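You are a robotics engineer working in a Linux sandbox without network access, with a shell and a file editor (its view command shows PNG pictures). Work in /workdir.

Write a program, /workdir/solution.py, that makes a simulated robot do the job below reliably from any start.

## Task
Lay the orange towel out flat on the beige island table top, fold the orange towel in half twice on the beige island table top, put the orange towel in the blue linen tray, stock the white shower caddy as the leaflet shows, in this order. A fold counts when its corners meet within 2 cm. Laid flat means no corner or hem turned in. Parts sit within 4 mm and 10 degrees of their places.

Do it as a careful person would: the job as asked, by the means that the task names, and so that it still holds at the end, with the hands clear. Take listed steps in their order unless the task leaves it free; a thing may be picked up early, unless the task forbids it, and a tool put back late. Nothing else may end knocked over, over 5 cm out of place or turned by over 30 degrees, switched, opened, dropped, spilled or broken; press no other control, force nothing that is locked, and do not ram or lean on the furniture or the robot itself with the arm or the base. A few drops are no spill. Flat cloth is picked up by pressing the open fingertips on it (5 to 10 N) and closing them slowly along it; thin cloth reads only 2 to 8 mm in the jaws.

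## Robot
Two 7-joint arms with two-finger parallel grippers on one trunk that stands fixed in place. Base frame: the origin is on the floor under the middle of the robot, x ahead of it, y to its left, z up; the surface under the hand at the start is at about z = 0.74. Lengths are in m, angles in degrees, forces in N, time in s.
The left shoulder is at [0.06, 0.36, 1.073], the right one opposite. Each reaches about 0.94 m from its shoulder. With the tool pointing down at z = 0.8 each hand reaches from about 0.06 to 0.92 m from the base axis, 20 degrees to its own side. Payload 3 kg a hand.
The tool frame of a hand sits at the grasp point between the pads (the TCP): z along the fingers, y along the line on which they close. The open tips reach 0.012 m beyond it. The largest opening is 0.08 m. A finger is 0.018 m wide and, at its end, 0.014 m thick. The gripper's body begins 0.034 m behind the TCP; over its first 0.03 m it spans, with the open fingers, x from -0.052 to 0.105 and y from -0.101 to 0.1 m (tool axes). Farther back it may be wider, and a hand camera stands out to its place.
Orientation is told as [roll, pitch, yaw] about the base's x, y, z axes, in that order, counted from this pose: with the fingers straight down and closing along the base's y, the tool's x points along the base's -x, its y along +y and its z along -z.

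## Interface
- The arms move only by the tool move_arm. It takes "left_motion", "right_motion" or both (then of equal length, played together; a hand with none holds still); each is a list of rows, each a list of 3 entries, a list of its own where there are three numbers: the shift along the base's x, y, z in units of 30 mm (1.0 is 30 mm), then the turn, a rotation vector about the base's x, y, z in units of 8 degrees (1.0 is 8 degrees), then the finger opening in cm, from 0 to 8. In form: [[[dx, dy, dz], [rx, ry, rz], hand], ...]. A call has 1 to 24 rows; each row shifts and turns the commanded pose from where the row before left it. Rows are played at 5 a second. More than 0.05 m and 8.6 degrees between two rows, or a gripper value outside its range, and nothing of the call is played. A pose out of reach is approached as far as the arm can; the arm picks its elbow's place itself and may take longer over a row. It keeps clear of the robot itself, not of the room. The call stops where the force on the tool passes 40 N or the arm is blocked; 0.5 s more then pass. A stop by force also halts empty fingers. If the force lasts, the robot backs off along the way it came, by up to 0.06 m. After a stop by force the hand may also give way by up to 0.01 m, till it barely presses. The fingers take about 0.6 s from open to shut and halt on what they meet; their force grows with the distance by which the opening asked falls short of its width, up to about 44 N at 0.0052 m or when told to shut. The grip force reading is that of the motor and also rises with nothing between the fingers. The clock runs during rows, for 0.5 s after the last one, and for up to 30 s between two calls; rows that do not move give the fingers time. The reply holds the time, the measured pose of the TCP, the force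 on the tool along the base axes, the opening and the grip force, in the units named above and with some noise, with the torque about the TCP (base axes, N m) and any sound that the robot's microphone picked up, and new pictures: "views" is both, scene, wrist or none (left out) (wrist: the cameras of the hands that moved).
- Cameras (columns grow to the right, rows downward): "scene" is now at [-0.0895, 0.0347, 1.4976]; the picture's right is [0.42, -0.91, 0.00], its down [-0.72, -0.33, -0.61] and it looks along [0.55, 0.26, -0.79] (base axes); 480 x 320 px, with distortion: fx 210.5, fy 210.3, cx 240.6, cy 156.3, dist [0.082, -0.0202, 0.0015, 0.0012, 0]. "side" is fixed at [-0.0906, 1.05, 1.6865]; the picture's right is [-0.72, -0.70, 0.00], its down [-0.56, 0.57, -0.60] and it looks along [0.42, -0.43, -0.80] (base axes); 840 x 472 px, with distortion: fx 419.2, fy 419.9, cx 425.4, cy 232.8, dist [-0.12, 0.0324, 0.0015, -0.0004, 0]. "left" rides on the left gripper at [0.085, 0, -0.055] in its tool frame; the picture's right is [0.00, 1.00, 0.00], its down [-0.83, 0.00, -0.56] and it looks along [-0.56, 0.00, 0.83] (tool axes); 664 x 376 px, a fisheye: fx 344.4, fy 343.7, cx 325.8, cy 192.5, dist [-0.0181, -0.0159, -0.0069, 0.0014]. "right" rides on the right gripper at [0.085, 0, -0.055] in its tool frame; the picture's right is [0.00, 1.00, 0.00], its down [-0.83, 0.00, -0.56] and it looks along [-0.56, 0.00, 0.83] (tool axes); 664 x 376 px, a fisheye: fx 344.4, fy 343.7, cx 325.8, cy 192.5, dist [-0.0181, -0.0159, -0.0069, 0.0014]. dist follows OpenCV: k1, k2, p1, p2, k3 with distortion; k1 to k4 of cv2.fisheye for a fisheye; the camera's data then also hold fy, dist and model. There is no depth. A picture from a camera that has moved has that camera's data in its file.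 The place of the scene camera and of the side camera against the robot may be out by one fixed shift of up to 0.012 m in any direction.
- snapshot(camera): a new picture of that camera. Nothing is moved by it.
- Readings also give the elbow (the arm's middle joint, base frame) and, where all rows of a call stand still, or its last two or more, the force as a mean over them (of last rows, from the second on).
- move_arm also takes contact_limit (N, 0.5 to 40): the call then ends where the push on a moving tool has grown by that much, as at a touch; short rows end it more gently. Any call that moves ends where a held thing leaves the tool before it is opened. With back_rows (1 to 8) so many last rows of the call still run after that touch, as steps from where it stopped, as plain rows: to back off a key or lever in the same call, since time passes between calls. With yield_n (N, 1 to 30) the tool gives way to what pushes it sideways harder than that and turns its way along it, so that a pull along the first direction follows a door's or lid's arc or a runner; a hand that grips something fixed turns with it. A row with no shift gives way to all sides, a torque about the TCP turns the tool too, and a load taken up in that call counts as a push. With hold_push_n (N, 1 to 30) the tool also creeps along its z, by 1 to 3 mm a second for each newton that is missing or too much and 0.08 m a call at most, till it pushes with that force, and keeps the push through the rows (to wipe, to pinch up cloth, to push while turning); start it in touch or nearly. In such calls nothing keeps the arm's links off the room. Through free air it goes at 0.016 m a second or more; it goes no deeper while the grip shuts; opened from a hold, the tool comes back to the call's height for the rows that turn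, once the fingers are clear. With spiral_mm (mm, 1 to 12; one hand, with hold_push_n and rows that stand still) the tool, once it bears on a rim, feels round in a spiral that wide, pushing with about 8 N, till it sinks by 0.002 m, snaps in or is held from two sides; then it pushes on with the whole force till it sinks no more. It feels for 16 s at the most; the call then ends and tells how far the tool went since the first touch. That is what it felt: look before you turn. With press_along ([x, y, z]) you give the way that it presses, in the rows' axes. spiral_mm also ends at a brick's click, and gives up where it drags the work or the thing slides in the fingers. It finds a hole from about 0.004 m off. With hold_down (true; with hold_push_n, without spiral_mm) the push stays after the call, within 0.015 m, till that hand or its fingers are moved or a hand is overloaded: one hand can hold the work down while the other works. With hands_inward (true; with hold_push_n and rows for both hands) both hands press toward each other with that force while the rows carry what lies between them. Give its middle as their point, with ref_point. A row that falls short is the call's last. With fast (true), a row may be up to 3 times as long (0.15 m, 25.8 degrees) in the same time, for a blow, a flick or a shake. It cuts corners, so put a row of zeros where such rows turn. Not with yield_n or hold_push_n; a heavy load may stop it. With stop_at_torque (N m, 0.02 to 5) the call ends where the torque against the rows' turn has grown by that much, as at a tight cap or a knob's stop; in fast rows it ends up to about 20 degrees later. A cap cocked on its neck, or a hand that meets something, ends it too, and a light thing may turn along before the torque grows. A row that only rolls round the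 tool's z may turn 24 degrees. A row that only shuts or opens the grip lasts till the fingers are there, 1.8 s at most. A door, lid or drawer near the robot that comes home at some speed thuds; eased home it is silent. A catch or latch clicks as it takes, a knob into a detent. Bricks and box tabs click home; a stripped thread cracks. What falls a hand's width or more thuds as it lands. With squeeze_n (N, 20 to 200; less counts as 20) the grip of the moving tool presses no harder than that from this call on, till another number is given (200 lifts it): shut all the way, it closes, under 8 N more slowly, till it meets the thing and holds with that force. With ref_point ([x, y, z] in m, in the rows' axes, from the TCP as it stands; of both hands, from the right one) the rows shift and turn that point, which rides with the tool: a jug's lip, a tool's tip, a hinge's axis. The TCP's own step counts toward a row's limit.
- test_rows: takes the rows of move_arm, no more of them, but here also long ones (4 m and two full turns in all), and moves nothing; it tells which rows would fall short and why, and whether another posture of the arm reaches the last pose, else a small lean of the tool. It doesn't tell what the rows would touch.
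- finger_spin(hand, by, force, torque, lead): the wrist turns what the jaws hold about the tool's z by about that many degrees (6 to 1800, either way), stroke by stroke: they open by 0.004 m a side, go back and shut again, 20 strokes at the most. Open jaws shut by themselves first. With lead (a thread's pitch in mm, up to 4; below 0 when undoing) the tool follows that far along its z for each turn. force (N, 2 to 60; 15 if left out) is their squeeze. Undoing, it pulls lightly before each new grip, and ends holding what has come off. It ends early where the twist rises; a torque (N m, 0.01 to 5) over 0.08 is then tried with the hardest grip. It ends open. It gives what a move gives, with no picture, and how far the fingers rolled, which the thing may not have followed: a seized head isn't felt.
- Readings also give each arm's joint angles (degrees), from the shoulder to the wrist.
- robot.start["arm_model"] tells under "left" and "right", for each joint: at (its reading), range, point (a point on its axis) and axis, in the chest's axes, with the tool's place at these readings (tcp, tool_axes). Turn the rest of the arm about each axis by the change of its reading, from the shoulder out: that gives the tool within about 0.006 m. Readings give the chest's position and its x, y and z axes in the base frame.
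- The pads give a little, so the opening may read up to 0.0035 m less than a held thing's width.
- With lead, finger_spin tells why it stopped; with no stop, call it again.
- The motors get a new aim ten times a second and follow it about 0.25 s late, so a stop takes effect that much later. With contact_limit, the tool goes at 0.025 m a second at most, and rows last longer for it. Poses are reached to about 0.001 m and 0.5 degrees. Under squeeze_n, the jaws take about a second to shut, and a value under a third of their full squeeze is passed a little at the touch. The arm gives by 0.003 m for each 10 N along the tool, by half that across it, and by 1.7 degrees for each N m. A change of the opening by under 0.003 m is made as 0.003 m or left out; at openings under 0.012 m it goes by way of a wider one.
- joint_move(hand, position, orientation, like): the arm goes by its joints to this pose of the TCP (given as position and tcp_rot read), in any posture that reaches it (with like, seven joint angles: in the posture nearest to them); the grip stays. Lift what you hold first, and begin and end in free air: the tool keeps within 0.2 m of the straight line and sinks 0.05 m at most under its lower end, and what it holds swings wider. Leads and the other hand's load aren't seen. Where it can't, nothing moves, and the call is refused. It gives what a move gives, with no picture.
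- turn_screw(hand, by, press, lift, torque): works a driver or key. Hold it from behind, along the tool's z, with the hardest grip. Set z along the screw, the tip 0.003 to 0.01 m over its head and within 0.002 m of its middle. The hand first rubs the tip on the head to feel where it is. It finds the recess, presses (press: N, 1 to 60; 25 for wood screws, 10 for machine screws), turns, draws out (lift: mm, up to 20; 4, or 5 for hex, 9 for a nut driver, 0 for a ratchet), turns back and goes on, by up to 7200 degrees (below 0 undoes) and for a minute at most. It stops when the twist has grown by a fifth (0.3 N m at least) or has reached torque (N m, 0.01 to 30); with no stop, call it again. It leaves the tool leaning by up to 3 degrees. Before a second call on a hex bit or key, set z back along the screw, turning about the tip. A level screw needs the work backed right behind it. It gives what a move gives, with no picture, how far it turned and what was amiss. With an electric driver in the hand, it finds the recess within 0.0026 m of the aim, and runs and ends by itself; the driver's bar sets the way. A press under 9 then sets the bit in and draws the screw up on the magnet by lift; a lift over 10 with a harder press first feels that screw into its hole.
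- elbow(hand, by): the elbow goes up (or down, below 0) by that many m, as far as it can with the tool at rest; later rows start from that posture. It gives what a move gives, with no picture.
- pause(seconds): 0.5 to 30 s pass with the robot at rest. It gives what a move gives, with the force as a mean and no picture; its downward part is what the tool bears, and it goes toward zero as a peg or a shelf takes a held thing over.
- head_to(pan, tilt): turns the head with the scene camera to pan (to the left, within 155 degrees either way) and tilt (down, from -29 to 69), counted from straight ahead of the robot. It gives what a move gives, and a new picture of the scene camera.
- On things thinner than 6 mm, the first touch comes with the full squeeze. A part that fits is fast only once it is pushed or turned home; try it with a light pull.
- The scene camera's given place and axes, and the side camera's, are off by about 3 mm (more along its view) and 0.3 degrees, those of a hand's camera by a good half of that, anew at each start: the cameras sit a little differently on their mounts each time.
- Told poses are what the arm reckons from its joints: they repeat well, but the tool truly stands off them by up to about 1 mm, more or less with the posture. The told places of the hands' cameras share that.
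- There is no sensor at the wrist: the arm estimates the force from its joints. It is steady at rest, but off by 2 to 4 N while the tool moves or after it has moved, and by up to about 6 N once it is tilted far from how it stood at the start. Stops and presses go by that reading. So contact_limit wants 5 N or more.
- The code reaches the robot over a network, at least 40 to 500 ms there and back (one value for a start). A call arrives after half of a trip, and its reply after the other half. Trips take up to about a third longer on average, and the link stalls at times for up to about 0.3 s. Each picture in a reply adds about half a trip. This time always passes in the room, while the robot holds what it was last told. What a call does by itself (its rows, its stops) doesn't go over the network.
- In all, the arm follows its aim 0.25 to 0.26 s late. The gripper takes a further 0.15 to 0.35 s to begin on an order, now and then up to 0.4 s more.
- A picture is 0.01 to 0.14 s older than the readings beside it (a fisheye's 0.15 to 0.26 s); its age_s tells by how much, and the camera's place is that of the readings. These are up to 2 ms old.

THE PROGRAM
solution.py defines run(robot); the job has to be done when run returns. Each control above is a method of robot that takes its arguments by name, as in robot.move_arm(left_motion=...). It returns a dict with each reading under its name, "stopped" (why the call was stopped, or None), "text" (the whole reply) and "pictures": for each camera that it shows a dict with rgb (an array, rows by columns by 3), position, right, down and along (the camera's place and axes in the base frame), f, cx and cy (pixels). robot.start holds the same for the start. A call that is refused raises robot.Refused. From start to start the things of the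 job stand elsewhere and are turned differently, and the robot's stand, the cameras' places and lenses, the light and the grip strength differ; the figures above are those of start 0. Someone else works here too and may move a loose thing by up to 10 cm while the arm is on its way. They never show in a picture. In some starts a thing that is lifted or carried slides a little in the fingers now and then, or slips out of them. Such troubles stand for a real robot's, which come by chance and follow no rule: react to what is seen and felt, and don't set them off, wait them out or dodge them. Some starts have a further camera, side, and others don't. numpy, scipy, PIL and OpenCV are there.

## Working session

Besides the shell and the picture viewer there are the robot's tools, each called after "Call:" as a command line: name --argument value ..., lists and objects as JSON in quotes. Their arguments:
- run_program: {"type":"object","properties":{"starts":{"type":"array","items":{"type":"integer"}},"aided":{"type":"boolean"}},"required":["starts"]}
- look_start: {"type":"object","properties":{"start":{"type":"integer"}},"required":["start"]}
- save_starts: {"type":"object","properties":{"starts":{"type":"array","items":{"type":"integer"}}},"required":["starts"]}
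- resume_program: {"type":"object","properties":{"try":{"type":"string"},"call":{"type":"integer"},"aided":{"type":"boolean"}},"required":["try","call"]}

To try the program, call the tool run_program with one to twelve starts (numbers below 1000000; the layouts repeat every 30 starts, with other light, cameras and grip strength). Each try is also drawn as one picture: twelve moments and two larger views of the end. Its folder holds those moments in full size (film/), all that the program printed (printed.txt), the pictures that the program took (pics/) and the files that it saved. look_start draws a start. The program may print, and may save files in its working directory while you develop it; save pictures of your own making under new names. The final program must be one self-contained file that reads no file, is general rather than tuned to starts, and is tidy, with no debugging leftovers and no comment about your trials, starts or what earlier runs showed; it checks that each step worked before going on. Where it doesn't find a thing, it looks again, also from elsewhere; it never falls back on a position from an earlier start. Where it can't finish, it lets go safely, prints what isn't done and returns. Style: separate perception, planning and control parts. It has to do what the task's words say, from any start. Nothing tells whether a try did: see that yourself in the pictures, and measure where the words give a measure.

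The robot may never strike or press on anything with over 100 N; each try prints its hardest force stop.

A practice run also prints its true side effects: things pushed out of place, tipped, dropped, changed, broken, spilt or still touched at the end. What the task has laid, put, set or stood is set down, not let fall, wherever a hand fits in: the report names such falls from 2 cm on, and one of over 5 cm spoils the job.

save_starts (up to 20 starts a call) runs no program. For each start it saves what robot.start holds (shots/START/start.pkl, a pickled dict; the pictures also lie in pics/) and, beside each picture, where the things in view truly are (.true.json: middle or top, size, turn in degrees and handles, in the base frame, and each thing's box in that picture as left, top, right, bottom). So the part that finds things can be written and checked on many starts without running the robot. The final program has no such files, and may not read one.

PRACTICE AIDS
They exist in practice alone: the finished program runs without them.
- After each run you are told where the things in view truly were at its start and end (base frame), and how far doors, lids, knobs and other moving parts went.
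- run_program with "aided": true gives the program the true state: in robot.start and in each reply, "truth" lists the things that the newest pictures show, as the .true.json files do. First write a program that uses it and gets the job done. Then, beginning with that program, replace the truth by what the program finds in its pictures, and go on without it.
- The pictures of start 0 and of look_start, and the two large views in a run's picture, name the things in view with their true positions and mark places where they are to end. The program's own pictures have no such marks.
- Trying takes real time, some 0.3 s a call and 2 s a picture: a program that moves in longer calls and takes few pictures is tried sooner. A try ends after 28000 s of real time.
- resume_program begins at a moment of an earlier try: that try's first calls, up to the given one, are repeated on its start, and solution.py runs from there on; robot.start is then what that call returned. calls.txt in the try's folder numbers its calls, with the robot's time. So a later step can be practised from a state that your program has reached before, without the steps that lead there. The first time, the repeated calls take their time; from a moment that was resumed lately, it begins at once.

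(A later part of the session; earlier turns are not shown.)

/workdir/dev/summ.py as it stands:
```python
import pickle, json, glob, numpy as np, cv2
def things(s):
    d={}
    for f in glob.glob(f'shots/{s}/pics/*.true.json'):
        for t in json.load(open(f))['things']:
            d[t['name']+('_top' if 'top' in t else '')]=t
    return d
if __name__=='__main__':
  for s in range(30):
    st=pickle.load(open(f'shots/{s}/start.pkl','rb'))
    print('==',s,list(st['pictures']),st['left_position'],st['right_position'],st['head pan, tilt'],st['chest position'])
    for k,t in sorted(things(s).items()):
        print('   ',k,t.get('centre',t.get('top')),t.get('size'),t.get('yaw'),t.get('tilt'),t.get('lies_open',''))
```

View /workdir/tmp/side0.png

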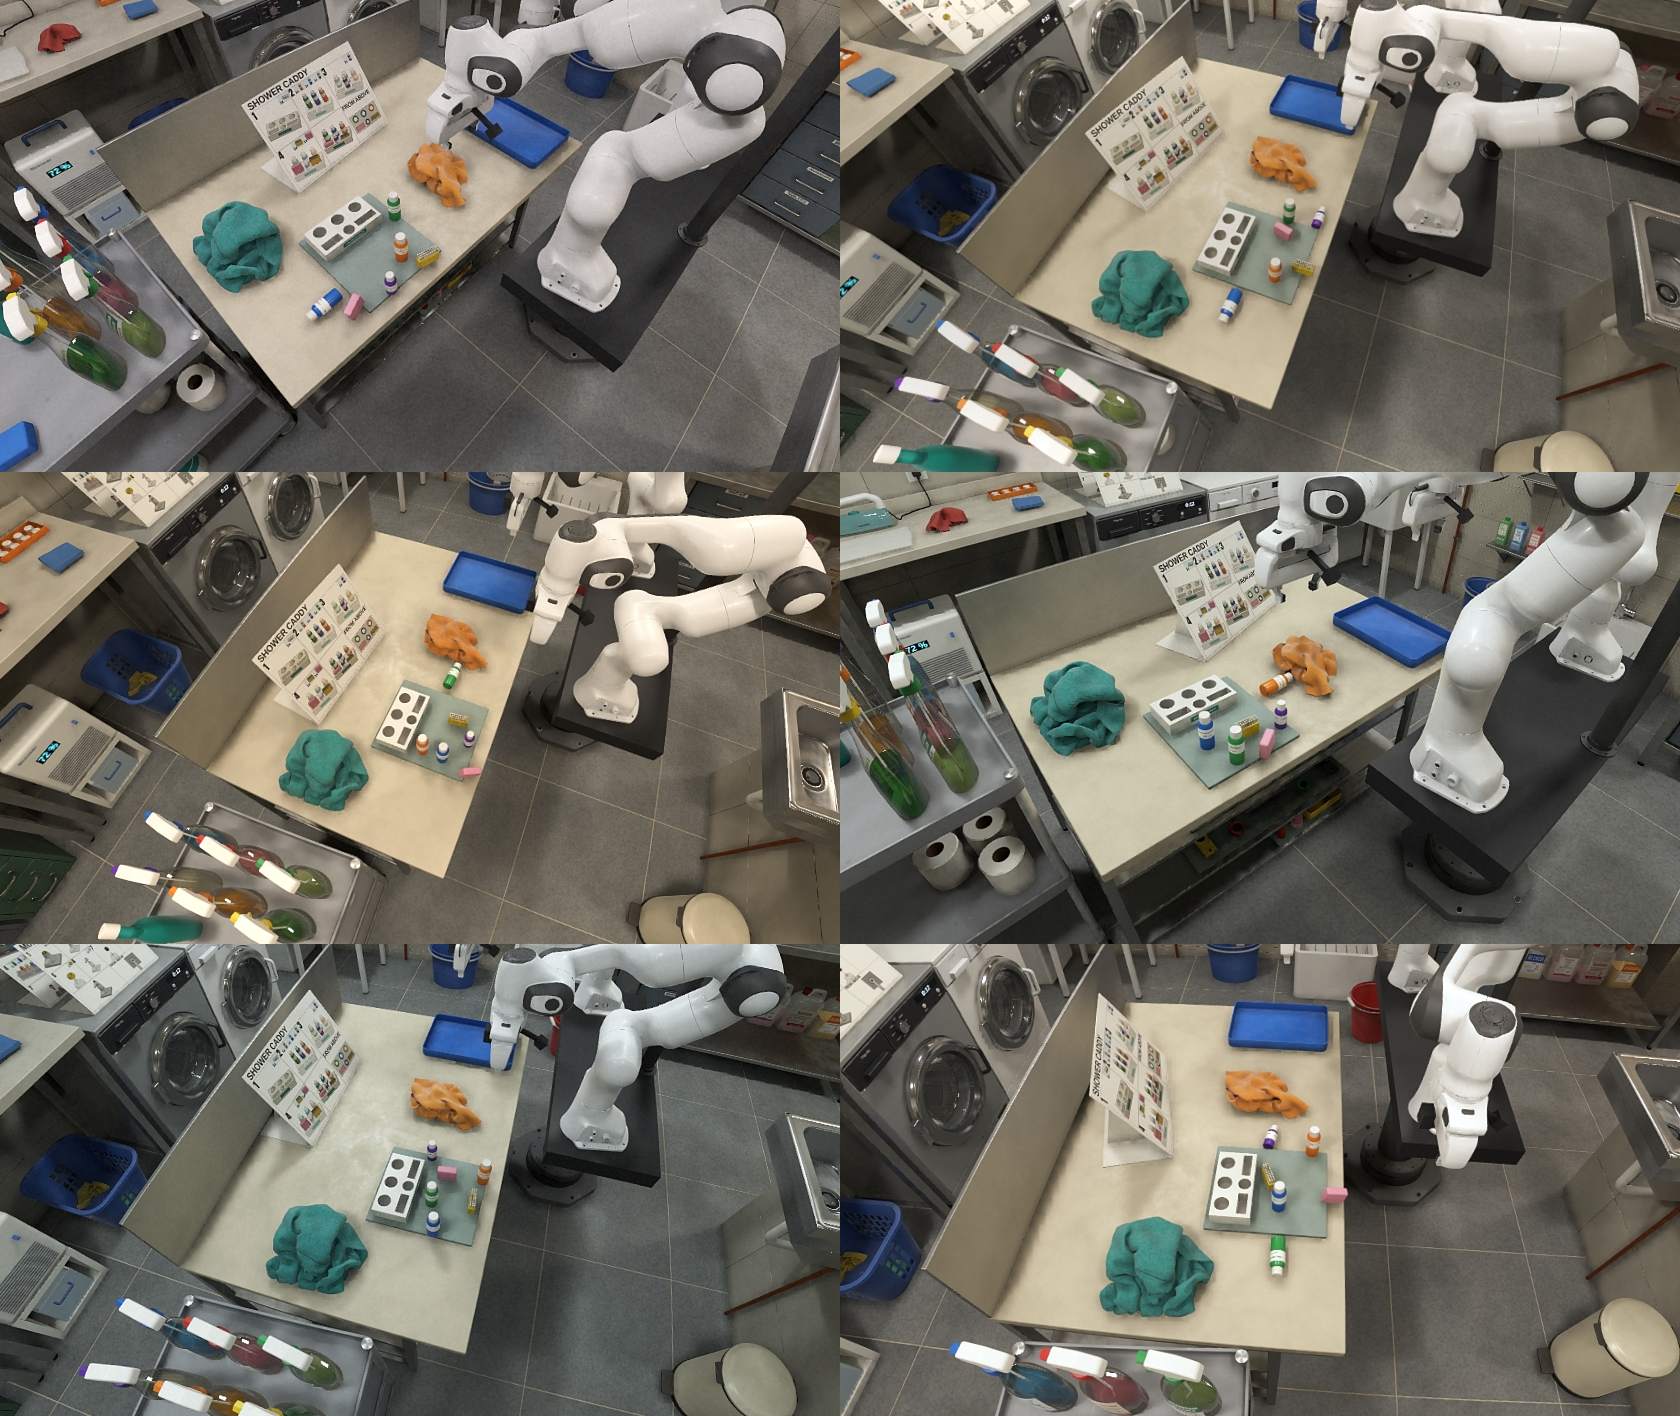

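```bash
cd /workdir; cat > dev/summ2.py <<'E'
import sys; sys.path.insert(0,'dev')
from summ import *
for s in range(30):
    st=pickle.load(open(f'shots/{s}/start.pkl','rb'))
    T=things(s)
    tb=np.array(T['beige island table top_top']['top'])
    o=tb-np.array([.674,.485,.74])
    def rel(n): 
        if n not in T: return '-'
        c=np.array(T[n]['centre'])-o
        return f"{c[0]:.2f},{c[1]:.2f}"+(f"/t{T[n]['tilt']}y{T[n]['yaw']:.0f}" if T[n].get('tilt') else '')
    print(s,o[:2].round(3),T['beige island table top_top']['yaw'],*[n[0]+':'+rel(n) for n in ['green shampoo bottle','blue shower gel bottle','orange lotion bottle','purple deodorant bottle','pink soap bar','yellow nail brush','white shower caddy']], T['orange towel']['lies_open'], len(T))
E
python3 dev/summ2.py; python3 - <<'E'
import sys; sys.path.insert(0,'/workdir/dev')
import os; os.chdir('/workdir')
from summ import *
for s in range(0,30,3):
    T=things(s); o=np.array(T['beige island table top_top']['top'])-np.array([.674,.485,.74])
    print((np.array(T['orange towel']['own_corners'])-o).round(3).tolist())
E
```

```text
0 [0. 0.] -90.0 g:0.50,0.57 b:0.42,0.88/t90y-179 o:0.38,0.65 p:0.33,0.73 p:0.35,0.84/t12y-70 y:0.33,0.61 w:0.56,0.70 0.24 12
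1 [0. 0.] -90.0 g:0.42,0.56 b:0.48,0.88/t90y-2 o:0.39,0.76 p:0.34,0.52/t90y0 p:0.42,0.62 y:0.33,0.71 w:- 0.24 10
2 [0.05 0.  ] -90.0 g:0.48,0.48/t90y-3 b:0.41,0.77 o:0.47,0.77 p:0.35,0.69 p:0.31,0.79/t16y-149 y:0.40,0.64 w:- 0.24 10
3 [0. 0.] -90.0 g:0.35,0.72 b:0.43,0.75 o:0.50,0.48/t90y-178 p:0.38,0.57 p:0.33,0.65 y:0.40,0.66 w:0.56,0.70 0.24 12
4 [0.   0.05] -90.0 g:0.46,0.72 b:0.43,0.80 o:0.34,0.61 p:0.50,0.57 p:0.44,0.62 y:0.35,0.69 w:- 0.24 11
5 [0.05 0.  ] -90.0 g:0.44,0.88/t90y2 b:0.45,0.74 o:0.37,0.56 p:0.48,0.52/t90y169 p:0.31,0.71/t14y-170 y:0.48,0.67 w:- 0.24 10
6 [0. 0.] -90.0 g:0.44,0.56 b:0.46,0.74 o:0.48,0.68 p:0.39,0.61 p:0.34,0.73 y:0.45,0.62 w:0.56,0.70 0.24 12
7 [ 0.15 -0.35] -90.0 g:0.41,0.74 b:0.45,0.81 o:0.47,0.71 p:0.35,0.51/t90y0 p:0.34,0.79 y:0.35,0.66 w:0.56,0.70 0.24 12
8 [ 0.05 -0.05] -90.0 g:0.42,0.57 b:0.41,0.88/t90y180 o:0.45,0.73 p:0.33,0.61 p:0.29,0.79/t90y-108 y:0.38,0.70 w:0.56,0.70 0.24 12
9 [0. 0.] -90.0 g:0.40,0.56 b:0.46,0.75 o:0.52,0.56 p:0.43,0.69 p:0.37,0.80 y:0.38,0.63 w:0.56,0.70 0.24 12
10 [ 0.1  -0.05] -90.0 g:0.53,0.56 b:0.43,0.81 o:0.38,0.67 p:0.44,0.60 p:0.35,0.77 y:0.33,0.60 w:- 0.24 10
11 [0. 0.] -90.0 g:0.54,0.50/t90y2 b:0.45,0.63 o:0.34,0.64 p:0.42,0.72 p:0.33,0.57 y:0.49,0.79 w:- 0.24 11
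12 [0. 0.] -90.0 g:0.46,0.57 b:0.41,0.81 o:0.41,0.72 p:0.47,0.67 p:0.29,0.80/t90y86 y:0.35,0.59 w:0.56,0.70 0.24 12
13 [0.   0.05] -90.0 g:0.38,0.74 b:0.40,0.81 o:0.43,0.61 p:0.42,0.51/t90y8 p:0.51,0.56 y:0.34,0.67 w:0.56,0.70 0.24 12
14 [0. 0.] -90.0 g:0.50,0.56 b:0.42,0.77 o:0.32,0.49/t90y177 p:0.41,0.62 p:0.35,0.75 y:0.40,0.71 w:0.56,0.70 0.24 12
15 [0. 0.] -90.0 g:0.43,0.61 b:0.44,0.81 o:0.45,0.72 p:0.54,0.56 p:0.33,0.79 y:0.36,0.67 w:- 0.24 11
16 [0. 0.] -90.0 g:0.43,0.56 b:0.47,0.81 o:0.46,0.71 p:0.51,0.56 p:0.35,0.77 y:0.38,0.66 w:- 0.24 11
17 [0.05 0.  ] -90.0 g:0.44,0.64 b:0.43,0.88/t90y2 o:0.46,0.73 p:0.35,0.52/t90y-178 p:0.37,0.79 y:0.35,0.69 w:0.56,0.70 0.24 12
18 [ 0.05 -0.05] -90.0 g:0.44,0.56 b:0.37,0.68 o:0.43,0.65 p:0.33,0.61 p:0.33,0.75 y:0.35,0.85/t90y46 w:0.56,0.70 0.24 12
19 [0. 0.] -90.0 g:0.47,0.61 b:0.46,0.89/t90y0 o:0.34,0.76 p:0.50,0.52/t90y180 p:0.38,0.59 y:0.31,0.60/t13y3 w:0.56,0.70 0.24 12
20 [ 0.05 -0.05] -90.0 g:0.41,0.59 b:0.38,0.73 o:0.47,0.59 p:0.40,0.67 p:0.33,0.81 y:0.33,0.66 w:- 0.24 11
21 [ 0.05 -0.1 ] -90.0 g:0.45,0.63 b:0.43,0.75 o:0.45,0.69 p:0.38,0.69 p:0.38,0.61 y:0.44,0.83/t13y55 w:0.56,0.70 0.24 12
22 [ 0.15 -0.35] -90.0 g:0.49,0.56 b:0.39,0.81 o:0.42,0.69 p:0.47,0.71 p:0.31,0.82/t17y148 y:0.35,0.63 w:0.56,0.70 0.24 12
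23 [ 0.1  -0.05] -90.0 g:0.34,0.50/t90y0 b:0.45,0.75 o:0.36,0.73 p:0.35,0.67 p:0.42,0.84/t90y7 y:0.34,0.80 w:- 0.24 11
24 [ 0.05 -0.05] -90.0 g:0.44,0.69 b:0.46,0.48/t90y-3 o:0.38,0.75 p:0.38,0.57 p:0.36,0.81 y:0.36,0.65 w:0.56,0.70 0.24 12
25 [0. 0.] -90.0 g:0.50,0.57 b:0.42,0.81 o:0.47,0.68 p:0.39,0.59 p:0.36,0.74 y:0.29,0.66/t90y-77 w:0.56,0.70 0.24 12
26 [ 0.15 -0.35] -90.0 g:0.45,0.67 b:0.33,0.69 o:0.33,0.64 p:0.39,0.71 p:0.46,0.74 y:0.33,0.52/t90y173 w:0.56,0.70 0.24 12
27 [ 0.15 -0.35] -90.0 g:0.47,0.58 b:0.42,0.76 o:0.45,0.66 p:0.35,0.56 p:0.47,0.84/t12y65 y:0.29,0.66/t90y53 w:0.56,0.70 0.24 12
28 [0. 0.] -90.0 g:0.47,0.57 b:0.48,0.77 o:0.41,0.67 p:0.40,0.51/t90y-177 p:0.38,0.81 y:0.31,0.73/t14y6 w:0.56,0.70 0.24 12
29 [ 0.15 -0.35] -90.0 g:0.42,0.56 b:0.48,0.57 o:0.42,0.69 p:0.47,0.65 p:0.40,0.80 y:0.29,0.63/t90y-87 w:0.56,0.70 0.24 12
[[0.516, 0.32, 0.742], [0.643, 0.255, 0.752], [0.636, 0.3, 0.773], [0.398, 0.368, 0.743]]
[[0.516, 0.32, 0.742], [0.643, 0.256, 0.752], [0.635, 0.3, 0.773], [0.398, 0.368, 0.743]]
[[0.516, 0.32, 0.742], [0.643, 0.255, 0.752], [0.636, 0.3, 0.773], [0.398, 0.368, 0.743]]
[[0.516, 0.32, 0.742], [0.643, 0.255, 0.752], [0.636, 0.3, 0.773], [0.398, 0.368, 0.743]]
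[[0.516, 0.32, 0.742], [0.643, 0.255, 0.752], [0.636, 0.3, 0.773], [0.398, 0.368, 0.743]]
[[0.516, 0.32, 0.742], [0.643, 0.256, 0.752], [0.635, 0.3, 0.773], [0.398, 0.368, 0.743]]
[[0.516, 0.32, 0.742], [0.643, 0.255, 0.752], [0.636, 0.3, 0.773], [0.398, 0.368, 0.743]]
[[0.516, 0.32, 0.742], [0.643, 0.255, 0.752], [0.636, 0.3, 0.773], [0.398, 0.368, 0.743]]
[[0.516, 0.32, 0.742], [0.643, 0.255, 0.752], [0.636, 0.3, 0.773], [0.398, 0.368, 0.743]]
[[0.516, 0.32, 0.742], [0.643, 0.256, 0.752], [0.636, 0.3, 0.773], [0.398, 0.368, 0.743]]
```

```bash
cd /workdir; python3 - <<'E'
import cv2, numpy as np
a=cv2.imread('shots/0/pics/000_left.png'); b=cv2.imread('shots/0/pics/000_scene.png')
a=cv2.resize(a,None,fx=2,fy=2,interpolation=cv2.INTER_CUBIC)
b=cv2.resize(b,(1328,885),interpolation=cv2.INTER_CUBIC)
cv2.imwrite('tmp/a.png',np.vstack([a,b]))
ims=[cv2.imread(f'/workdir/shots/{s}/pics/000_scene.png') for s in range(0,30)]
print(set(i.shape for i in ims))
ims=[cv2.resize(i,(480,320)) for i in ims]
cv2.imwrite('tmp/b.png',np.vstack([np.hstack(ims[i:i+4]) for i in (0,4,8,12)]))
import pickle
for s in range(30):
    st=pickle.load(open(f'shots/{s}/start.pkl','rb'))
    print(s,st['left_position'],st['left_tcp_rot'],st['right_position'],st['right_tcp_rot'],[(c,p['rgb'].shape[:2],p['f'],p['model']) for c,p in st['pictures'].items()], st['pictures']['scene']['position'])
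E
```

```text
{(320, 480, 3)}
0 [0.3981, 0.4244, 1.0213] [0.1, -0.1, -0.1] [0.4848, 0.0264, 1.0318] [0.0, 0.0, -0.1] [('scene', (320, 480), 210.5, 'radial'), ('right', (376, 664), 344.4, 'fisheye'), ('left', (376, 664), 344.4, 'fisheye'), ('side', (472, 840), 419.2, 'radial')] [-0.0895  0.0347  1.4976]
1 [0.313, 0.4162, 1.0988] [-0.1, 0.0, 0.0] [0.4828, 0.0524, 1.0247] [0.1, 0.0, 0.0] [('scene', (320, 480), 195.3, 'radial'), ('right', (376, 664), 344.4, 'fisheye'), ('left', (376, 664), 344.4, 'fisheye'), ('side', (472, 840), 406.5, 'radial')] [-0.0943  0.0412  1.4961]
2 [0.3134, 0.464, 1.0962] [0.0, 0.1, 0.1] [0.4772, 0.0874, 1.0967] [0.0, 0.0, 0.1] [('scene', (320, 480), 185.5, 'radial'), ('right', (376, 664), 344.4, 'fisheye'), ('left', (376, 664), 344.4, 'fisheye'), ('side', (472, 840), 384.4, 'radial')] [-0.0882  0.0386  1.5013]
3 [0.4126, 0.5034, 1.0707] [-0.1, 0.1, 0.0] [0.4059, 0.0602, 1.1065] [0.0, 0.0, 0.1] [('scene', (320, 480), 204.6, 'radial'), ('right', (376, 664), 344.4, 'fisheye'), ('left', (376, 664), 344.4, 'fisheye'), ('side', (472, 840), 473.4, 'radial')] [-0.0881  0.0341  1.499 ]
4 [0.3603, 0.4364, 1.0305] [-0.2, 0.1, 0.0] [0.5475, 0.0265, 1.0309] [0.0, 0.0, 0.0] [('scene', (320, 480), 245.2, 'radial'), ('right', (376, 664), 344.4, 'fisheye'), ('left', (376, 664), 344.4, 'fisheye'), ('side', (472, 840), 411.6, 'radial')] [-0.0922  0.0409  1.4982]
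5 [0.1919, 0.7585, 1.0631] [0.0, 0.0, 0.0] [0.5199, 0.0404, 1.0462] [0.0, 0.0, 0.0] [('scene', (320, 480), 200.1, 'radial'), ('right', (376, 664), 344.4, 'fisheye'), ('left', (376, 664), 344.4, 'fisheye'), ('side', (472, 840), 467.6, 'radial')] [-0.0939  0.0525  1.5052]
6 [0.3829, 0.5517, 1.0139] [0.0, 0.0, 0.0] [0.4835, 0.0418, 1.0221] [0.0, 0.0, 0.0] [('scene', (320, 480), 205.5, 'radial'), ('right', (376, 664), 344.4, 'fisheye'), ('left', (376, 664), 344.4, 'fisheye'), ('side', (472, 840), 586.3, 'radial')] [-0.091   0.0371  1.4973]
7 [0.4525, 0.3638, 1.1033] [0.0, 0.0, 0.1] [0.5943, -0.1479, 1.092] [0.0, 0.0, 0.0] [('scene', (320, 480), 218.6, 'radial'), ('right', (376, 664), 344.4, 'fisheye'), ('left', (376, 664), 344.4, 'fisheye'), ('side', (472, 840), 439.6, 'radial')] [-0.0751  0.0046  1.5072]
8 [0.3622, 0.5036, 1.0358] [0.0, -0.1, 0.0] [0.4796, 0.0741, 1.0325] [0.0, 0.0, -0.1] [('scene', (320, 480), 227.1, 'radial'), ('right', (376, 664), 344.4, 'fisheye'), ('left', (376, 664), 344.4, 'fisheye'), ('side', (472, 840), 586.3, 'radial')] [-0.0914  0.0389  1.4978]
9 [0.4272, 0.4423, 1.0261] [0.0, 0.0, 0.0] [0.4828, 0.0481, 1.0326] [0.0, 0.0, 0.0] [('scene', (320, 480), 198.2, 'radial'), ('right', (376, 664), 344.4, 'fisheye'), ('left', (376, 664), 344.4, 'fisheye'), ('side', (472, 840), 469.3, 'radial')] [-0.0872  0.0324  1.4992]
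10 [0.1925, 0.7583, 1.0859] [0.0, 0.1, -0.1] [0.4074, 0.0477, 1.0575] [0.0, 0.0, 0.1] [('scene', (320, 480), 213.5, 'radial'), ('right', (376, 664), 344.4, 'fisheye'), ('left', (376, 664), 344.4, 'fisheye'), ('side', (472, 840), 437.0, 'radial')] [-0.0809  0.0263  1.5043]
11 [0.3389, 0.427, 1.052] [0.0, 0.0, 0.0] [0.5932, 0.0429, 1.0707] [0.0, 0.0, 0.0] [('scene', (320, 480), 208.3, 'radial'), ('right', (376, 664), 344.4, 'fisheye'), ('left', (376, 664), 344.4, 'fisheye'), ('side', (472, 840), 434.1, 'radial')] [-0.0881  0.0328  1.4983]
12 [0.4169, 0.5266, 0.9988] [0.0, 0.0, 0.0] [0.4837, 0.0301, 1.0328] [0.0, 0.0, 0.0] [('scene', (320, 480), 192.0, 'radial'), ('right', (376, 664), 344.4, 'fisheye'), ('left', (376, 664), 344.4, 'fisheye'), ('side', (472, 840), 427.9, 'radial')] [-0.0911  0.0395  1.4985]
13 [0.4052, 0.5358, 1.0149] [0.0, 0.0, 0.0] [0.4077, 0.0477, 1.1014] [0.0, 0.0, 0.0] [('scene', (320, 480), 233.9, 'radial'), ('right', (376, 664), 344.4, 'fisheye'), ('left', (376, 664), 344.4, 'fisheye'), ('side', (472, 840), 412.9, 'radial')] [-0.0882  0.0356  1.4995]
14 [0.4161, 0.4501, 1.0718] [0.1, 0.0, 0.0] [0.5384, 0.1077, 1.0149] [0.0, 0.0, 0.1] [('scene', (320, 480), 248.3, 'radial'), ('right', (376, 664), 344.4, 'fisheye'), ('left', (376, 664), 344.4, 'fisheye'), ('side', (472, 840), 586.3, 'radial')] [-0.0893  0.0355  1.4984]
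15 [0.3858, 0.4471, 1.0989] [0.0, 0.0, 0.0] [0.4044, 0.07, 1.0963] [0.0, 0.0, 0.1] [('scene', (320, 480), 194.5, 'radial'), ('right', (376, 664), 344.4, 'fisheye'), ('left', (376, 664), 344.4, 'fisheye'), ('side', (472, 840), 551.6, 'radial')] [-0.0899  0.0368  1.4985]
16 [0.4084, 0.4225, 1.0912] [0.0, 0.0, 0.1] [0.4849, 0.0172, 1.0532] [0.0, 0.0, 0.0] [('scene', (320, 480), 205.5, 'radial'), ('right', (376, 664), 344.4, 'fisheye'), ('left', (376, 664), 344.4, 'fisheye'), ('side', (472, 840), 586.3, 'radial')] [-0.0935  0.0401  1.4964]
17 [0.4484, 0.4999, 1.0233] [0.0, 0.1, 0.0] [0.6349, 0.0492, 1.0472] [-0.1, 0.0, 0.0] [('scene', (320, 480), 206.4, 'radial'), ('right', (376, 664), 344.4, 'fisheye'), ('left', (376, 664), 344.4, 'fisheye'), ('side', (472, 840), 586.3, 'radial')] [-0.0886  0.0385  1.5008]
18 [0.3973, 0.5696, 1.0735] [0.0, 0.0, 0.0] [0.5622, 0.0401, 1.064] [0.0, 0.0, 0.0] [('scene', (320, 480), 210.5, 'radial'), ('right', (376, 664), 344.4, 'fisheye'), ('left', (376, 664), 344.4, 'fisheye'), ('side', (472, 840), 586.3, 'radial')] [-0.0854  0.0316  1.5008]
19 [0.4199, 0.4387, 1.0851] [0.0, 0.0, 0.0] [0.477, 0.0894, 1.0779] [0.0, 0.0, 0.0] [('scene', (320, 480), 186.4, 'radial'), ('right', (376, 664), 344.4, 'fisheye'), ('left', (376, 664), 344.4, 'fisheye'), ('side', (472, 840), 394.8, 'radial')] [-0.0907  0.0379  1.4981]
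20 [0.3336, 0.4982, 1.0901] [-0.1, 0.0, 0.1] [0.5295, 0.006, 1.0336] [0.0, 0.0, 0.0] [('scene', (320, 480), 230.1, 'radial'), ('right', (376, 664), 344.4, 'fisheye'), ('left', (376, 664), 344.4, 'fisheye'), ('side', (472, 840), 404.7, 'radial')] [-0.0856  0.0328  1.5014]
21 [0.4698, 0.5006, 1.0391] [0.0, 0.0, 0.0] [0.6036, 0.0153, 1.0036] [0.0, 0.0, 0.0] [('scene', (320, 480), 197.1, 'radial'), ('right', (376, 664), 344.4, 'fisheye'), ('left', (376, 664), 344.4, 'fisheye'), ('side', (472, 840), 444.5, 'radial')] [-0.0878  0.0315  1.498 ]
22 [0.4582, 0.2587, 1.0024] [0.0, 0.0, 0.0] [0.6091, -0.135, 1.016] [0.1, 0.0, 0.0] [('scene', (320, 480), 200.3, 'radial'), ('right', (376, 664), 344.4, 'fisheye'), ('left', (376, 664), 344.4, 'fisheye'), ('side', (472, 840), 386.3, 'radial')] [-0.0767  0.0043  1.5048]
23 [0.3535, 0.4163, 1.0685] [0.1, -0.1, 0.2] [0.4773, 0.087, 1.0531] [0.0, 0.0, 0.1] [('scene', (320, 480), 189.3, 'radial'), ('right', (376, 664), 344.4, 'fisheye'), ('left', (376, 664), 344.4, 'fisheye'), ('side', (472, 840), 586.3, 'radial')] [-0.0881  0.0366  1.5004]
24 [0.4445, 0.5002, 1.061] [0.0, 0.0, 0.2] [0.5827, 0.0157, 1.0832] [0.0, 0.0, 0.0] [('scene', (320, 480), 197.1, 'radial'), ('right', (376, 664), 344.4, 'fisheye'), ('left', (376, 664), 344.4, 'fisheye'), ('side', (472, 840), 586.3, 'radial')] [-0.085   0.0295  1.5004]
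25 [0.3938, 0.5449, 1.0459] [0.1, -0.1, 0.1] [0.5356, 0.0208, 1.0371] [0.0, 0.0, 0.0] [('scene', (320, 480), 213.7, 'radial'), ('right', (376, 664), 344.4, 'fisheye'), ('left', (376, 664), 344.4, 'fisheye'), ('side', (472, 840), 576.9, 'radial')] [-0.0906  0.0365  1.4973]
26 [0.4865, 0.2953, 1.0543] [-0.1, 0.0, 0.1] [0.566, -0.1005, 1.0485] [0.0, 0.0, 0.0] [('scene', (320, 480), 208.2, 'radial'), ('right', (376, 664), 344.4, 'fisheye'), ('left', (376, 664), 344.4, 'fisheye'), ('side', (472, 840), 586.3, 'radial')] [-0.0757  0.0025  1.5063]
27 [0.5847, 0.3313, 1.0723] [0.0, 0.0, 0.0] [0.5385, -0.1146, 0.9981] [-0.1, 0.0, 0.0] [('scene', (320, 480), 200.2, 'radial'), ('right', (376, 664), 344.4, 'fisheye'), ('left', (376, 664), 344.4, 'fisheye'), ('side', (472, 840), 586.3, 'radial')] [-0.0759  0.0036  1.5059]
28 [0.4177, 0.4734, 1.0222] [0.0, 0.0, 0.0] [0.5208, 0.0234, 1.0764] [0.0, 0.0, 0.0] [('scene', (320, 480), 200.4, 'radial'), ('right', (376, 664), 344.4, 'fisheye'), ('left', (376, 664), 344.4, 'fisheye'), ('side', (472, 840), 433.9, 'radial')] [-0.0918  0.0397  1.4979]
29 [0.4686, 0.3066, 1.0722] [0.0, 0.1, 0.1] [0.5053, -0.1239, 1.0405] [0.0, 0.0, 0.0] [('scene', (320, 480), 197.1, 'radial'), ('right', (376, 664), 344.4, 'fisheye'), ('left', (376, 664), 344.4, 'fisheye'), ('side', (472, 840), 469.1, 'radial')] [-0.0761  0.0022  1.5056]
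```

View /workdir/tmp/a.png

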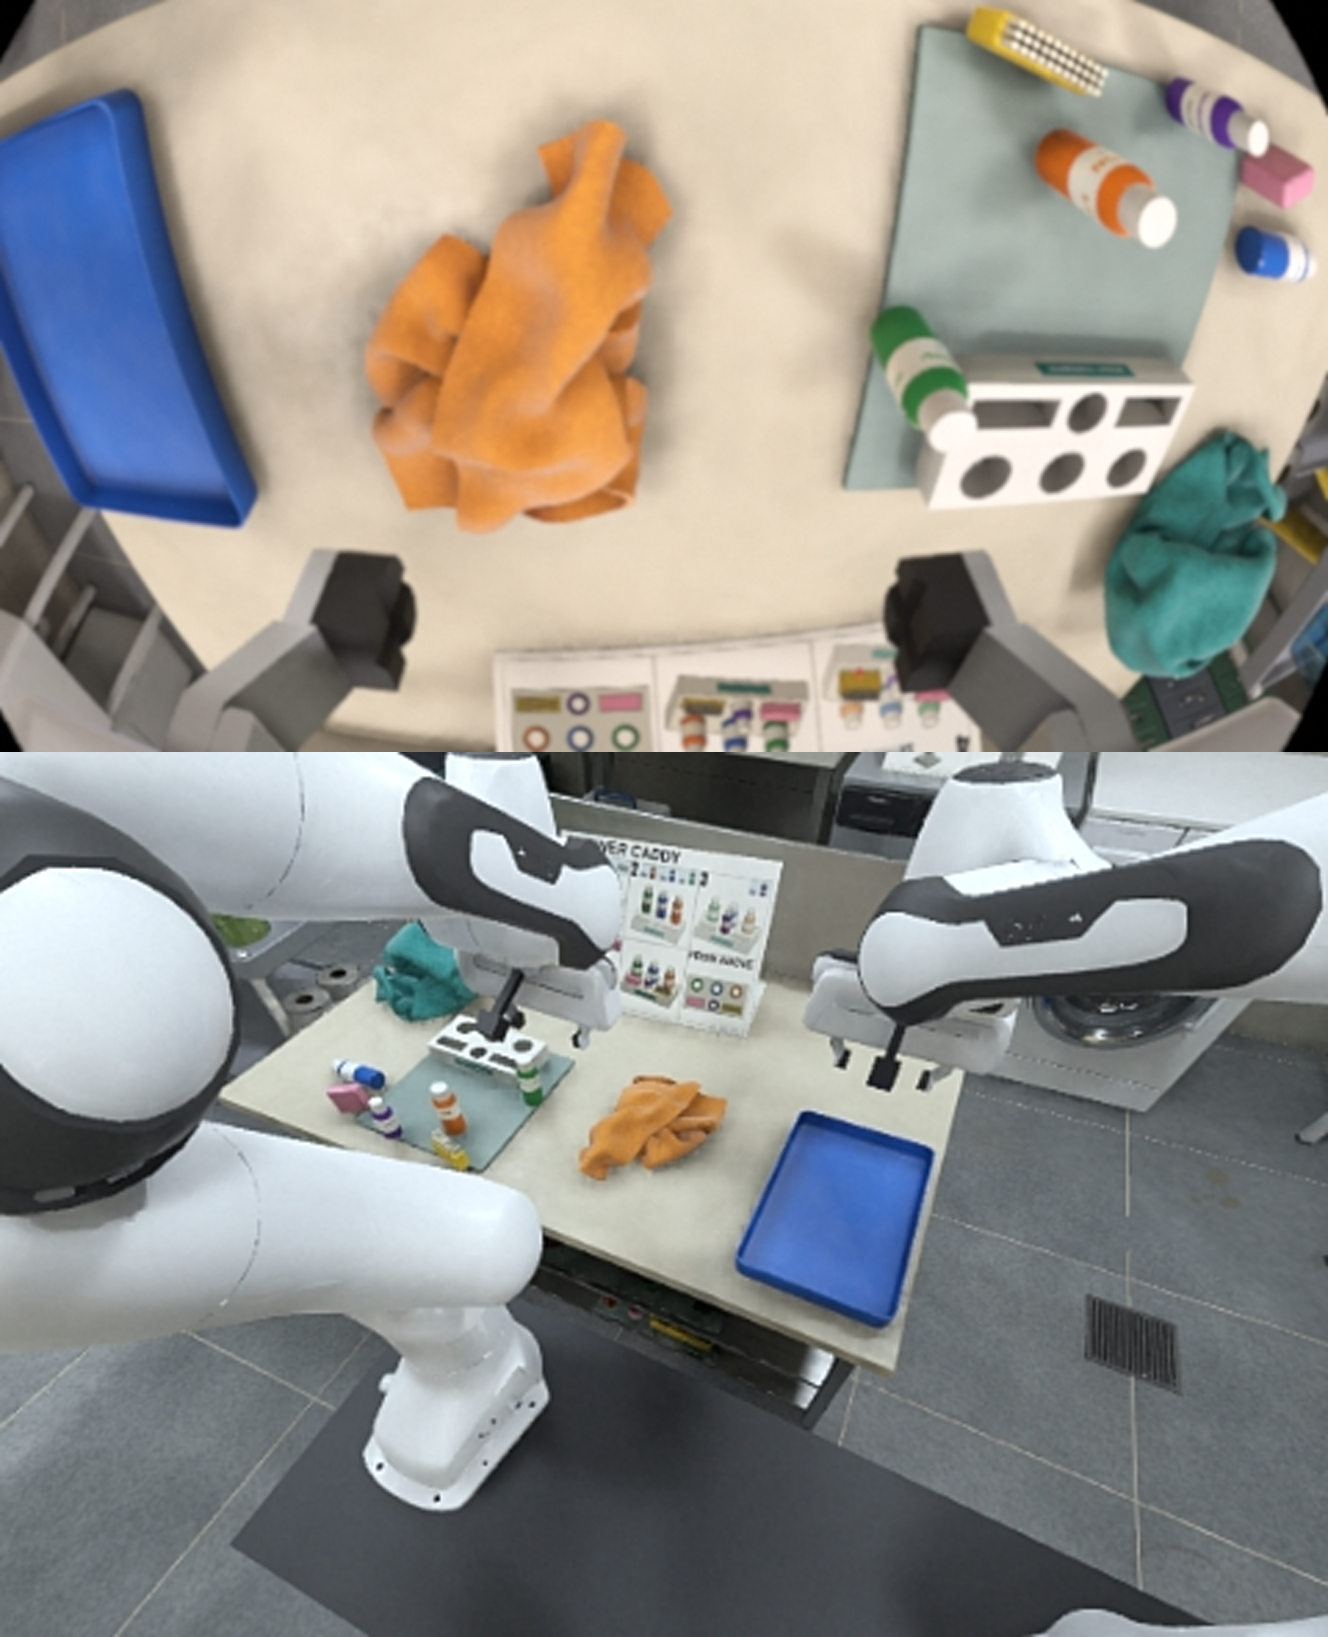

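View /workdir/tmp/b.png

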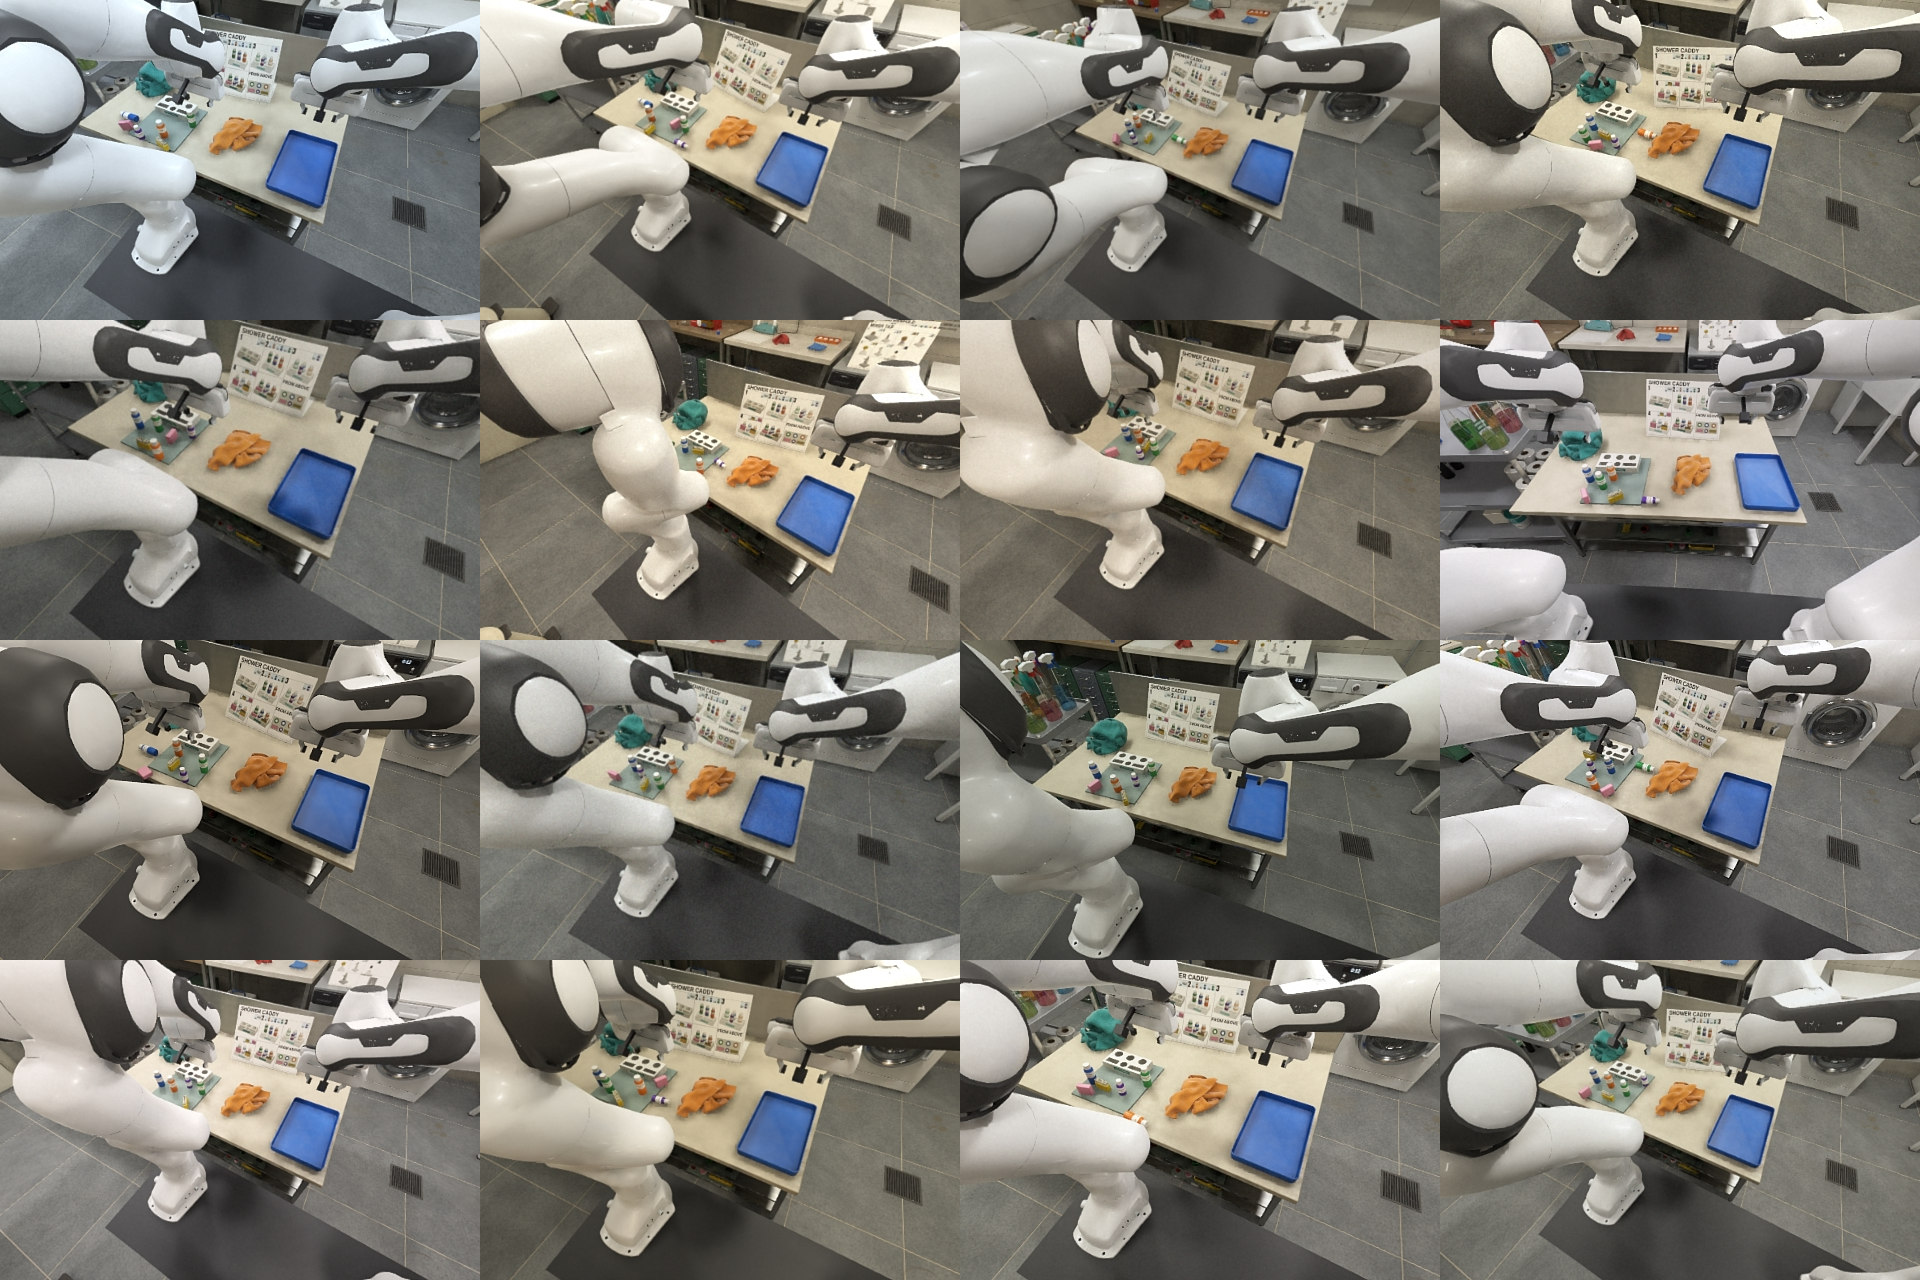

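```bash
cd /workdir; cat > dev/base0.py <<'E'
import time, pickle
import numpy as np, cv2
from scipy.spatial.transform import Rotation as Rot
R0=np.diag([-1.,1.,-1.])
def rpy(r,p,y): return Rot.from_euler('xyz',[r,p,y],degrees=True).as_matrix()@R0
class Bot:
    def __init__(s,robot):
        s.r=robot; s.last=robot.start; s.open={h:robot.start[h+'_opening']*100 for h in('left','right')}; s.n=0
    def pos(s,h): return np.array(s.last[h+'_position'])
    def rot(s,h): return rpy(*s.last[h+'_tcp_rot'])
    def rows(s,h,p,R,n):
        d=(np.array(p)-s.pos(h))/n/0.03
        w=np.degrees(Rot.from_matrix(R@s.rot(h).T).as_rotvec())/n/8
        return [[d.tolist(),w.tolist(),float(min(8,s.open[h]))] for _ in range(n)]
    def go(s,step=0.04,**kw):
        g={h:kw.pop(h) for h in('left','right') if h in kw}
        g={h:(v[0],v[1] if v[1] is not None else s.rot(h)) for h,v in g.items()}
        n=1
        for h,(p,R) in g.items():
            n=max(n,int(np.ceil(np.linalg.norm(np.array(p)-s.pos(h))/step)),int(np.ceil(np.degrees(Rot.from_matrix(R@s.rot(h).T).magnitude())/8)))
        rows={h:s.rows(h,p,R,n) for h,(p,R) in g.items()}
        for i in range(0,n,24):
            s.last=s.r.move_arm(**{h+'_motion':v[i:i+24] for h,v in rows.items()},**kw)
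            if s.last['stopped']: print('stopped',s.last['stopped']); break
        return s.last
    def grip(s,h,o,n=3,**kw):
        o0=s.open[h]; s.open[h]=o
        s.last=s.r.move_arm(**{h+'_motion':[[[0,0,0],[0,0,0],float(min(8,o0+(o-o0)*(i+1)/n))] for i in range(n)]},**kw)
        return s.last
    def snap(s,cam,tag=''):
        r=s.r.snapshot(camera=cam)
        s.n+=1
        pickle.dump(dict(r),open(f'snap_{s.n:02d}_{cam}_{tag}.pkl','wb'))
        for t in r.get('truth',[]) or []:
            if t['name']=='orange towel': print(tag,t)
        return r
E
cat > dev/e1.py <<'E'
def run(robot):
    b=Bot(robot)
    t0=time.time()
    print(robot.start.get('truth'))
    b.go(right=([0.4,-0.15,1.05],rpy(0,0,0)),left=([0.55,0.5,0.95],rpy(0,-35,0)))
    print(b.last['text'],time.time()-t0)
    r=b.snap('left','leaf1'); print(r['text'])
    b.go(left=([0.66,0.5,0.93],rpy(0,-35,0)))
    b.snap('left','leaf2')
    b.go(left=([0.66,0.40,0.90],rpy(0,-35,0)))
    b.snap('left','leaf3')
    b.go(left=([0.66,0.58,0.90],rpy(0,-35,0)))
    b.snap('left','leaf4')
    b.go(left=([0.56,0.70,0.90],rpy(0,30,0)))
    b.snap('left','caddy')
    b.go(left=([0.45,0.70,0.95],rpy(0,30,0)))
    b.snap('left','board')
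    b.go(left=([0.55,0.35,0.95],rpy(0,30,0)))
    b.snap('left','towel')
    print(b.last['text'],time.time()-t0)
    b.go(left=([0.42,0.385,0.85],rpy(0,0,0)))
    b.snap('left','towel2')
    b.go(left=([0.40,0.375,0.745],rpy(0,0,0)),step=0.02,contact_limit=6)
    print(b.last['text'],time.time()-t0)
    b.grip('left',0,n=8)
    print(b.last['text'],time.time()-t0)
    b.go(left=([0.45,0.33,1.25],rpy(0,0,0)),step=0.03)
    print(b.last['text'],time.time()-t0)
    b.snap('left','hang');b.snap('side','hang');b.snap('scene','hang')
E
cat dev/base0.py dev/e1.py > solution.py
```

```text
(no output)
```

Call:
run_program --starts '[0]' --aided true

```text
start 0: the program ran to its end; ended at 43 s after 22 calls; force stops 0; side effects: sc towel is still touched; picture: runs/003_start0/film.png
truly, at the start (base frame, m): orange towel middle [0.525, 0.354, 0.763], its own corners [[0.516, 0.32, 0.742], [0.643, 0.255, 0.752], [0.636, 0.3, 0.773], [0.398, 0.368, 0.743]], 24% lying open; beige island table top top [0.674, 0.485, 0.74], turned -90.0 degrees; blue linen tray top [0.49, 0.015, 0.744], turned -90.0 degrees; green shampoo bottle middle [0.498, 0.566, 0.797], turned -45.0 degrees; blue shower gel bottle middle [0.416, 0.884, 0.757], turned -179.0 degrees; orange lotion bottle middle [0.384, 0.648, 0.797], turned -7.0 degrees; purple deodorant bottle middle [0.331, 0.735, 0.787], turned 111.0 degrees; pink soap bar middle [0.354, 0.837, 0.769], turned -70.0 degrees; yellow nail brush middle [0.326, 0.61, 0.773], turned -104.0 degrees; blue linen tray middle [0.49, 0.015, 0.757], turned -90.0 degrees; shower stock board middle [0.475, 0.685, 0.745], turned -90.0 degrees; white shower caddy middle [0.561, 0.7, 0.767], turned -90.0 degrees
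truly, at the end (base frame, m): orange towel middle [0.472, 0.33, 1.027], its own corners [[0.397, 0.278, 0.864], [0.506, 0.359, 0.767], [0.448, 0.31, 1.015], [0.443, 0.328, 1.238]], 11% lying open; beige island table top top [0.674, 0.485, 0.74], turned -90.0 degrees; blue linen tray top [0.49, 0.015, 0.744], turned -90.0 degrees; green shampoo bottle middle [0.498, 0.566, 0.797], turned -45.0 degrees; blue shower gel bottle middle [0.416, 0.884, 0.757], turned -179.0 degrees; orange lotion bottle middle [0.384, 0.648, 0.797], turned -7.0 degrees; purple deodorant bottle middle [0.331, 0.735, 0.787], turned 111.0 degrees; pink soap bar middle [0.354, 0.837, 0.769], turned -70.0 degrees; yellow nail brush middle [0.326, 0.61, 0.773], turned -104.0 degrees; blue linen tray middle [0.49, 0.015, 0.757], turned -90.0 degrees
13, 0.09, 2.61]
left_wrist_torque: [-0.01, -0.09, -0.09]
left_opening: 0.0048
left_gripper_force: 44.1
left_joint angles: [45.3, 24.5, -31.8, 155.1, 73.7, 12.9, -57.1]
left_elbow: [0.228, 0.2522, 1.3311]
right_position: [0.3996, -0.1503, 1.0497]
right_tcp_rot: [0.0, 0.0, -0.1]
right_ft_force: [-0.4, 0.8, -1.2]
right_mean force: [-0.55, 0.8, -1.28]
right_wrist_torque: [0.16, 0.12, 0.03]
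right_opening: 0.0801
right_gripper_force: 0.1
right_joint angles: [32.3, -24.6, -0.6, 147.3, -0.3, 57.3, 32.0]
right_elbow: [0.013, -0.3911, 1.3951]
left joints allow a turn about the tool's z of: [260.0, -180.0]
chest position: [0.0, 0.0001, 1.0731]
chest axes: [[1.0, 0.0, 0.0], [0.0, 1.0, 0.0], [0.0, 0.0, 1.0]]
head pan, tilt: [25.0, 52.3] 99.17467594146729
time: 41.2
left_position: [0.4494, 0.3287, 1.2507]
left_tcp_rot: [0.0, 0.4, -0.2]
left_ft_force: [0.2, -0.1, 0.0]
left_wrist_torque: [0.16, -0.14, -0.01]
left_opening: 0.0048
left_gripper_force: 44.1
left_joint angles: [128.2, 41.1, -142.2, 119.9, 23.7, 94.7, -19.9]
left_elbow: [0.0019, 0.2039, 1.354]
right_position: [0.3996, -0.1501, 1.0497]
right_tcp_rot: [0.0, 0.0, -0.1]
right_ft_force: [1.1, 1.6, 1.0]
right_wrist_torque: [-0.01, 0.26, -0.13]
right_opening: 0.0801
right_gripper_force: 0.1
right_joint angles: [32.3, -24.6, -0.6, 147.3, -0.3, 57.3, 32.0]
right_elbow: [0.013, -0.3911, 1.3951]
left joints allow a turn about the tool's z of: [200.0, -180.0]
chest position: [0.0, 0.0002, 1.0731]
chest axes: [[1.0, 0.0, 0.0], [0.0, 1.0, -0.0001], [0.0, 0.0001, 1.0]]
head pan, tilt: [25.0, 52.3] 126.72904372215271
hang {'name': 'orange towel', 'centre': [0.477, 0.33, 1.027], 'corners': [[0.402, 0.275, 0.864], [0.554, 0.286, 0.911], [0.558, 0.326, 0.88], [0.416, 0.383, 0.837]], 'top_z': 1.275, 'own_corners': [[0.402, 0.275, 0.864], [0.521, 0.343, 0.769], [0.449, 0.31, 1.015], [0.443, 0.328, 1.238]], 'lies_open': 0.11}
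hang {'name': 'orange towel', 'centre': [0.471, 0.331, 1.027], 'corners': [[0.417, 0.394, 0.83], [0.415, 0.274, 0.862], [0.51, 0.25, 0.962], [0.497, 0.39, 0.798]], 'top_z': 1.275, 'own_corners': [[0.415, 0.274, 0.862], [0.497, 0.367, 0.767], [0.452, 0.311, 1.014], [0.443, 0.328, 1.238]], 'lies_open': 0.1}
hang {'name': 'orange towel', 'centre': [0.48, 0.326, 1.027], 'corners': [[0.418, 0.381, 0.837], [0.432, 0.266, 0.876], [0.546, 0.265, 0.926], [0.517, 0.368, 0.797]], 'top_z': 1.275, 'own_corners': [[0.438, 0.261, 0.862], [0.527, 0.346, 0.768], [0.458, 0.309, 1.014], [0.443, 0.328, 1.238]], 'lies_open': 0.11}
```

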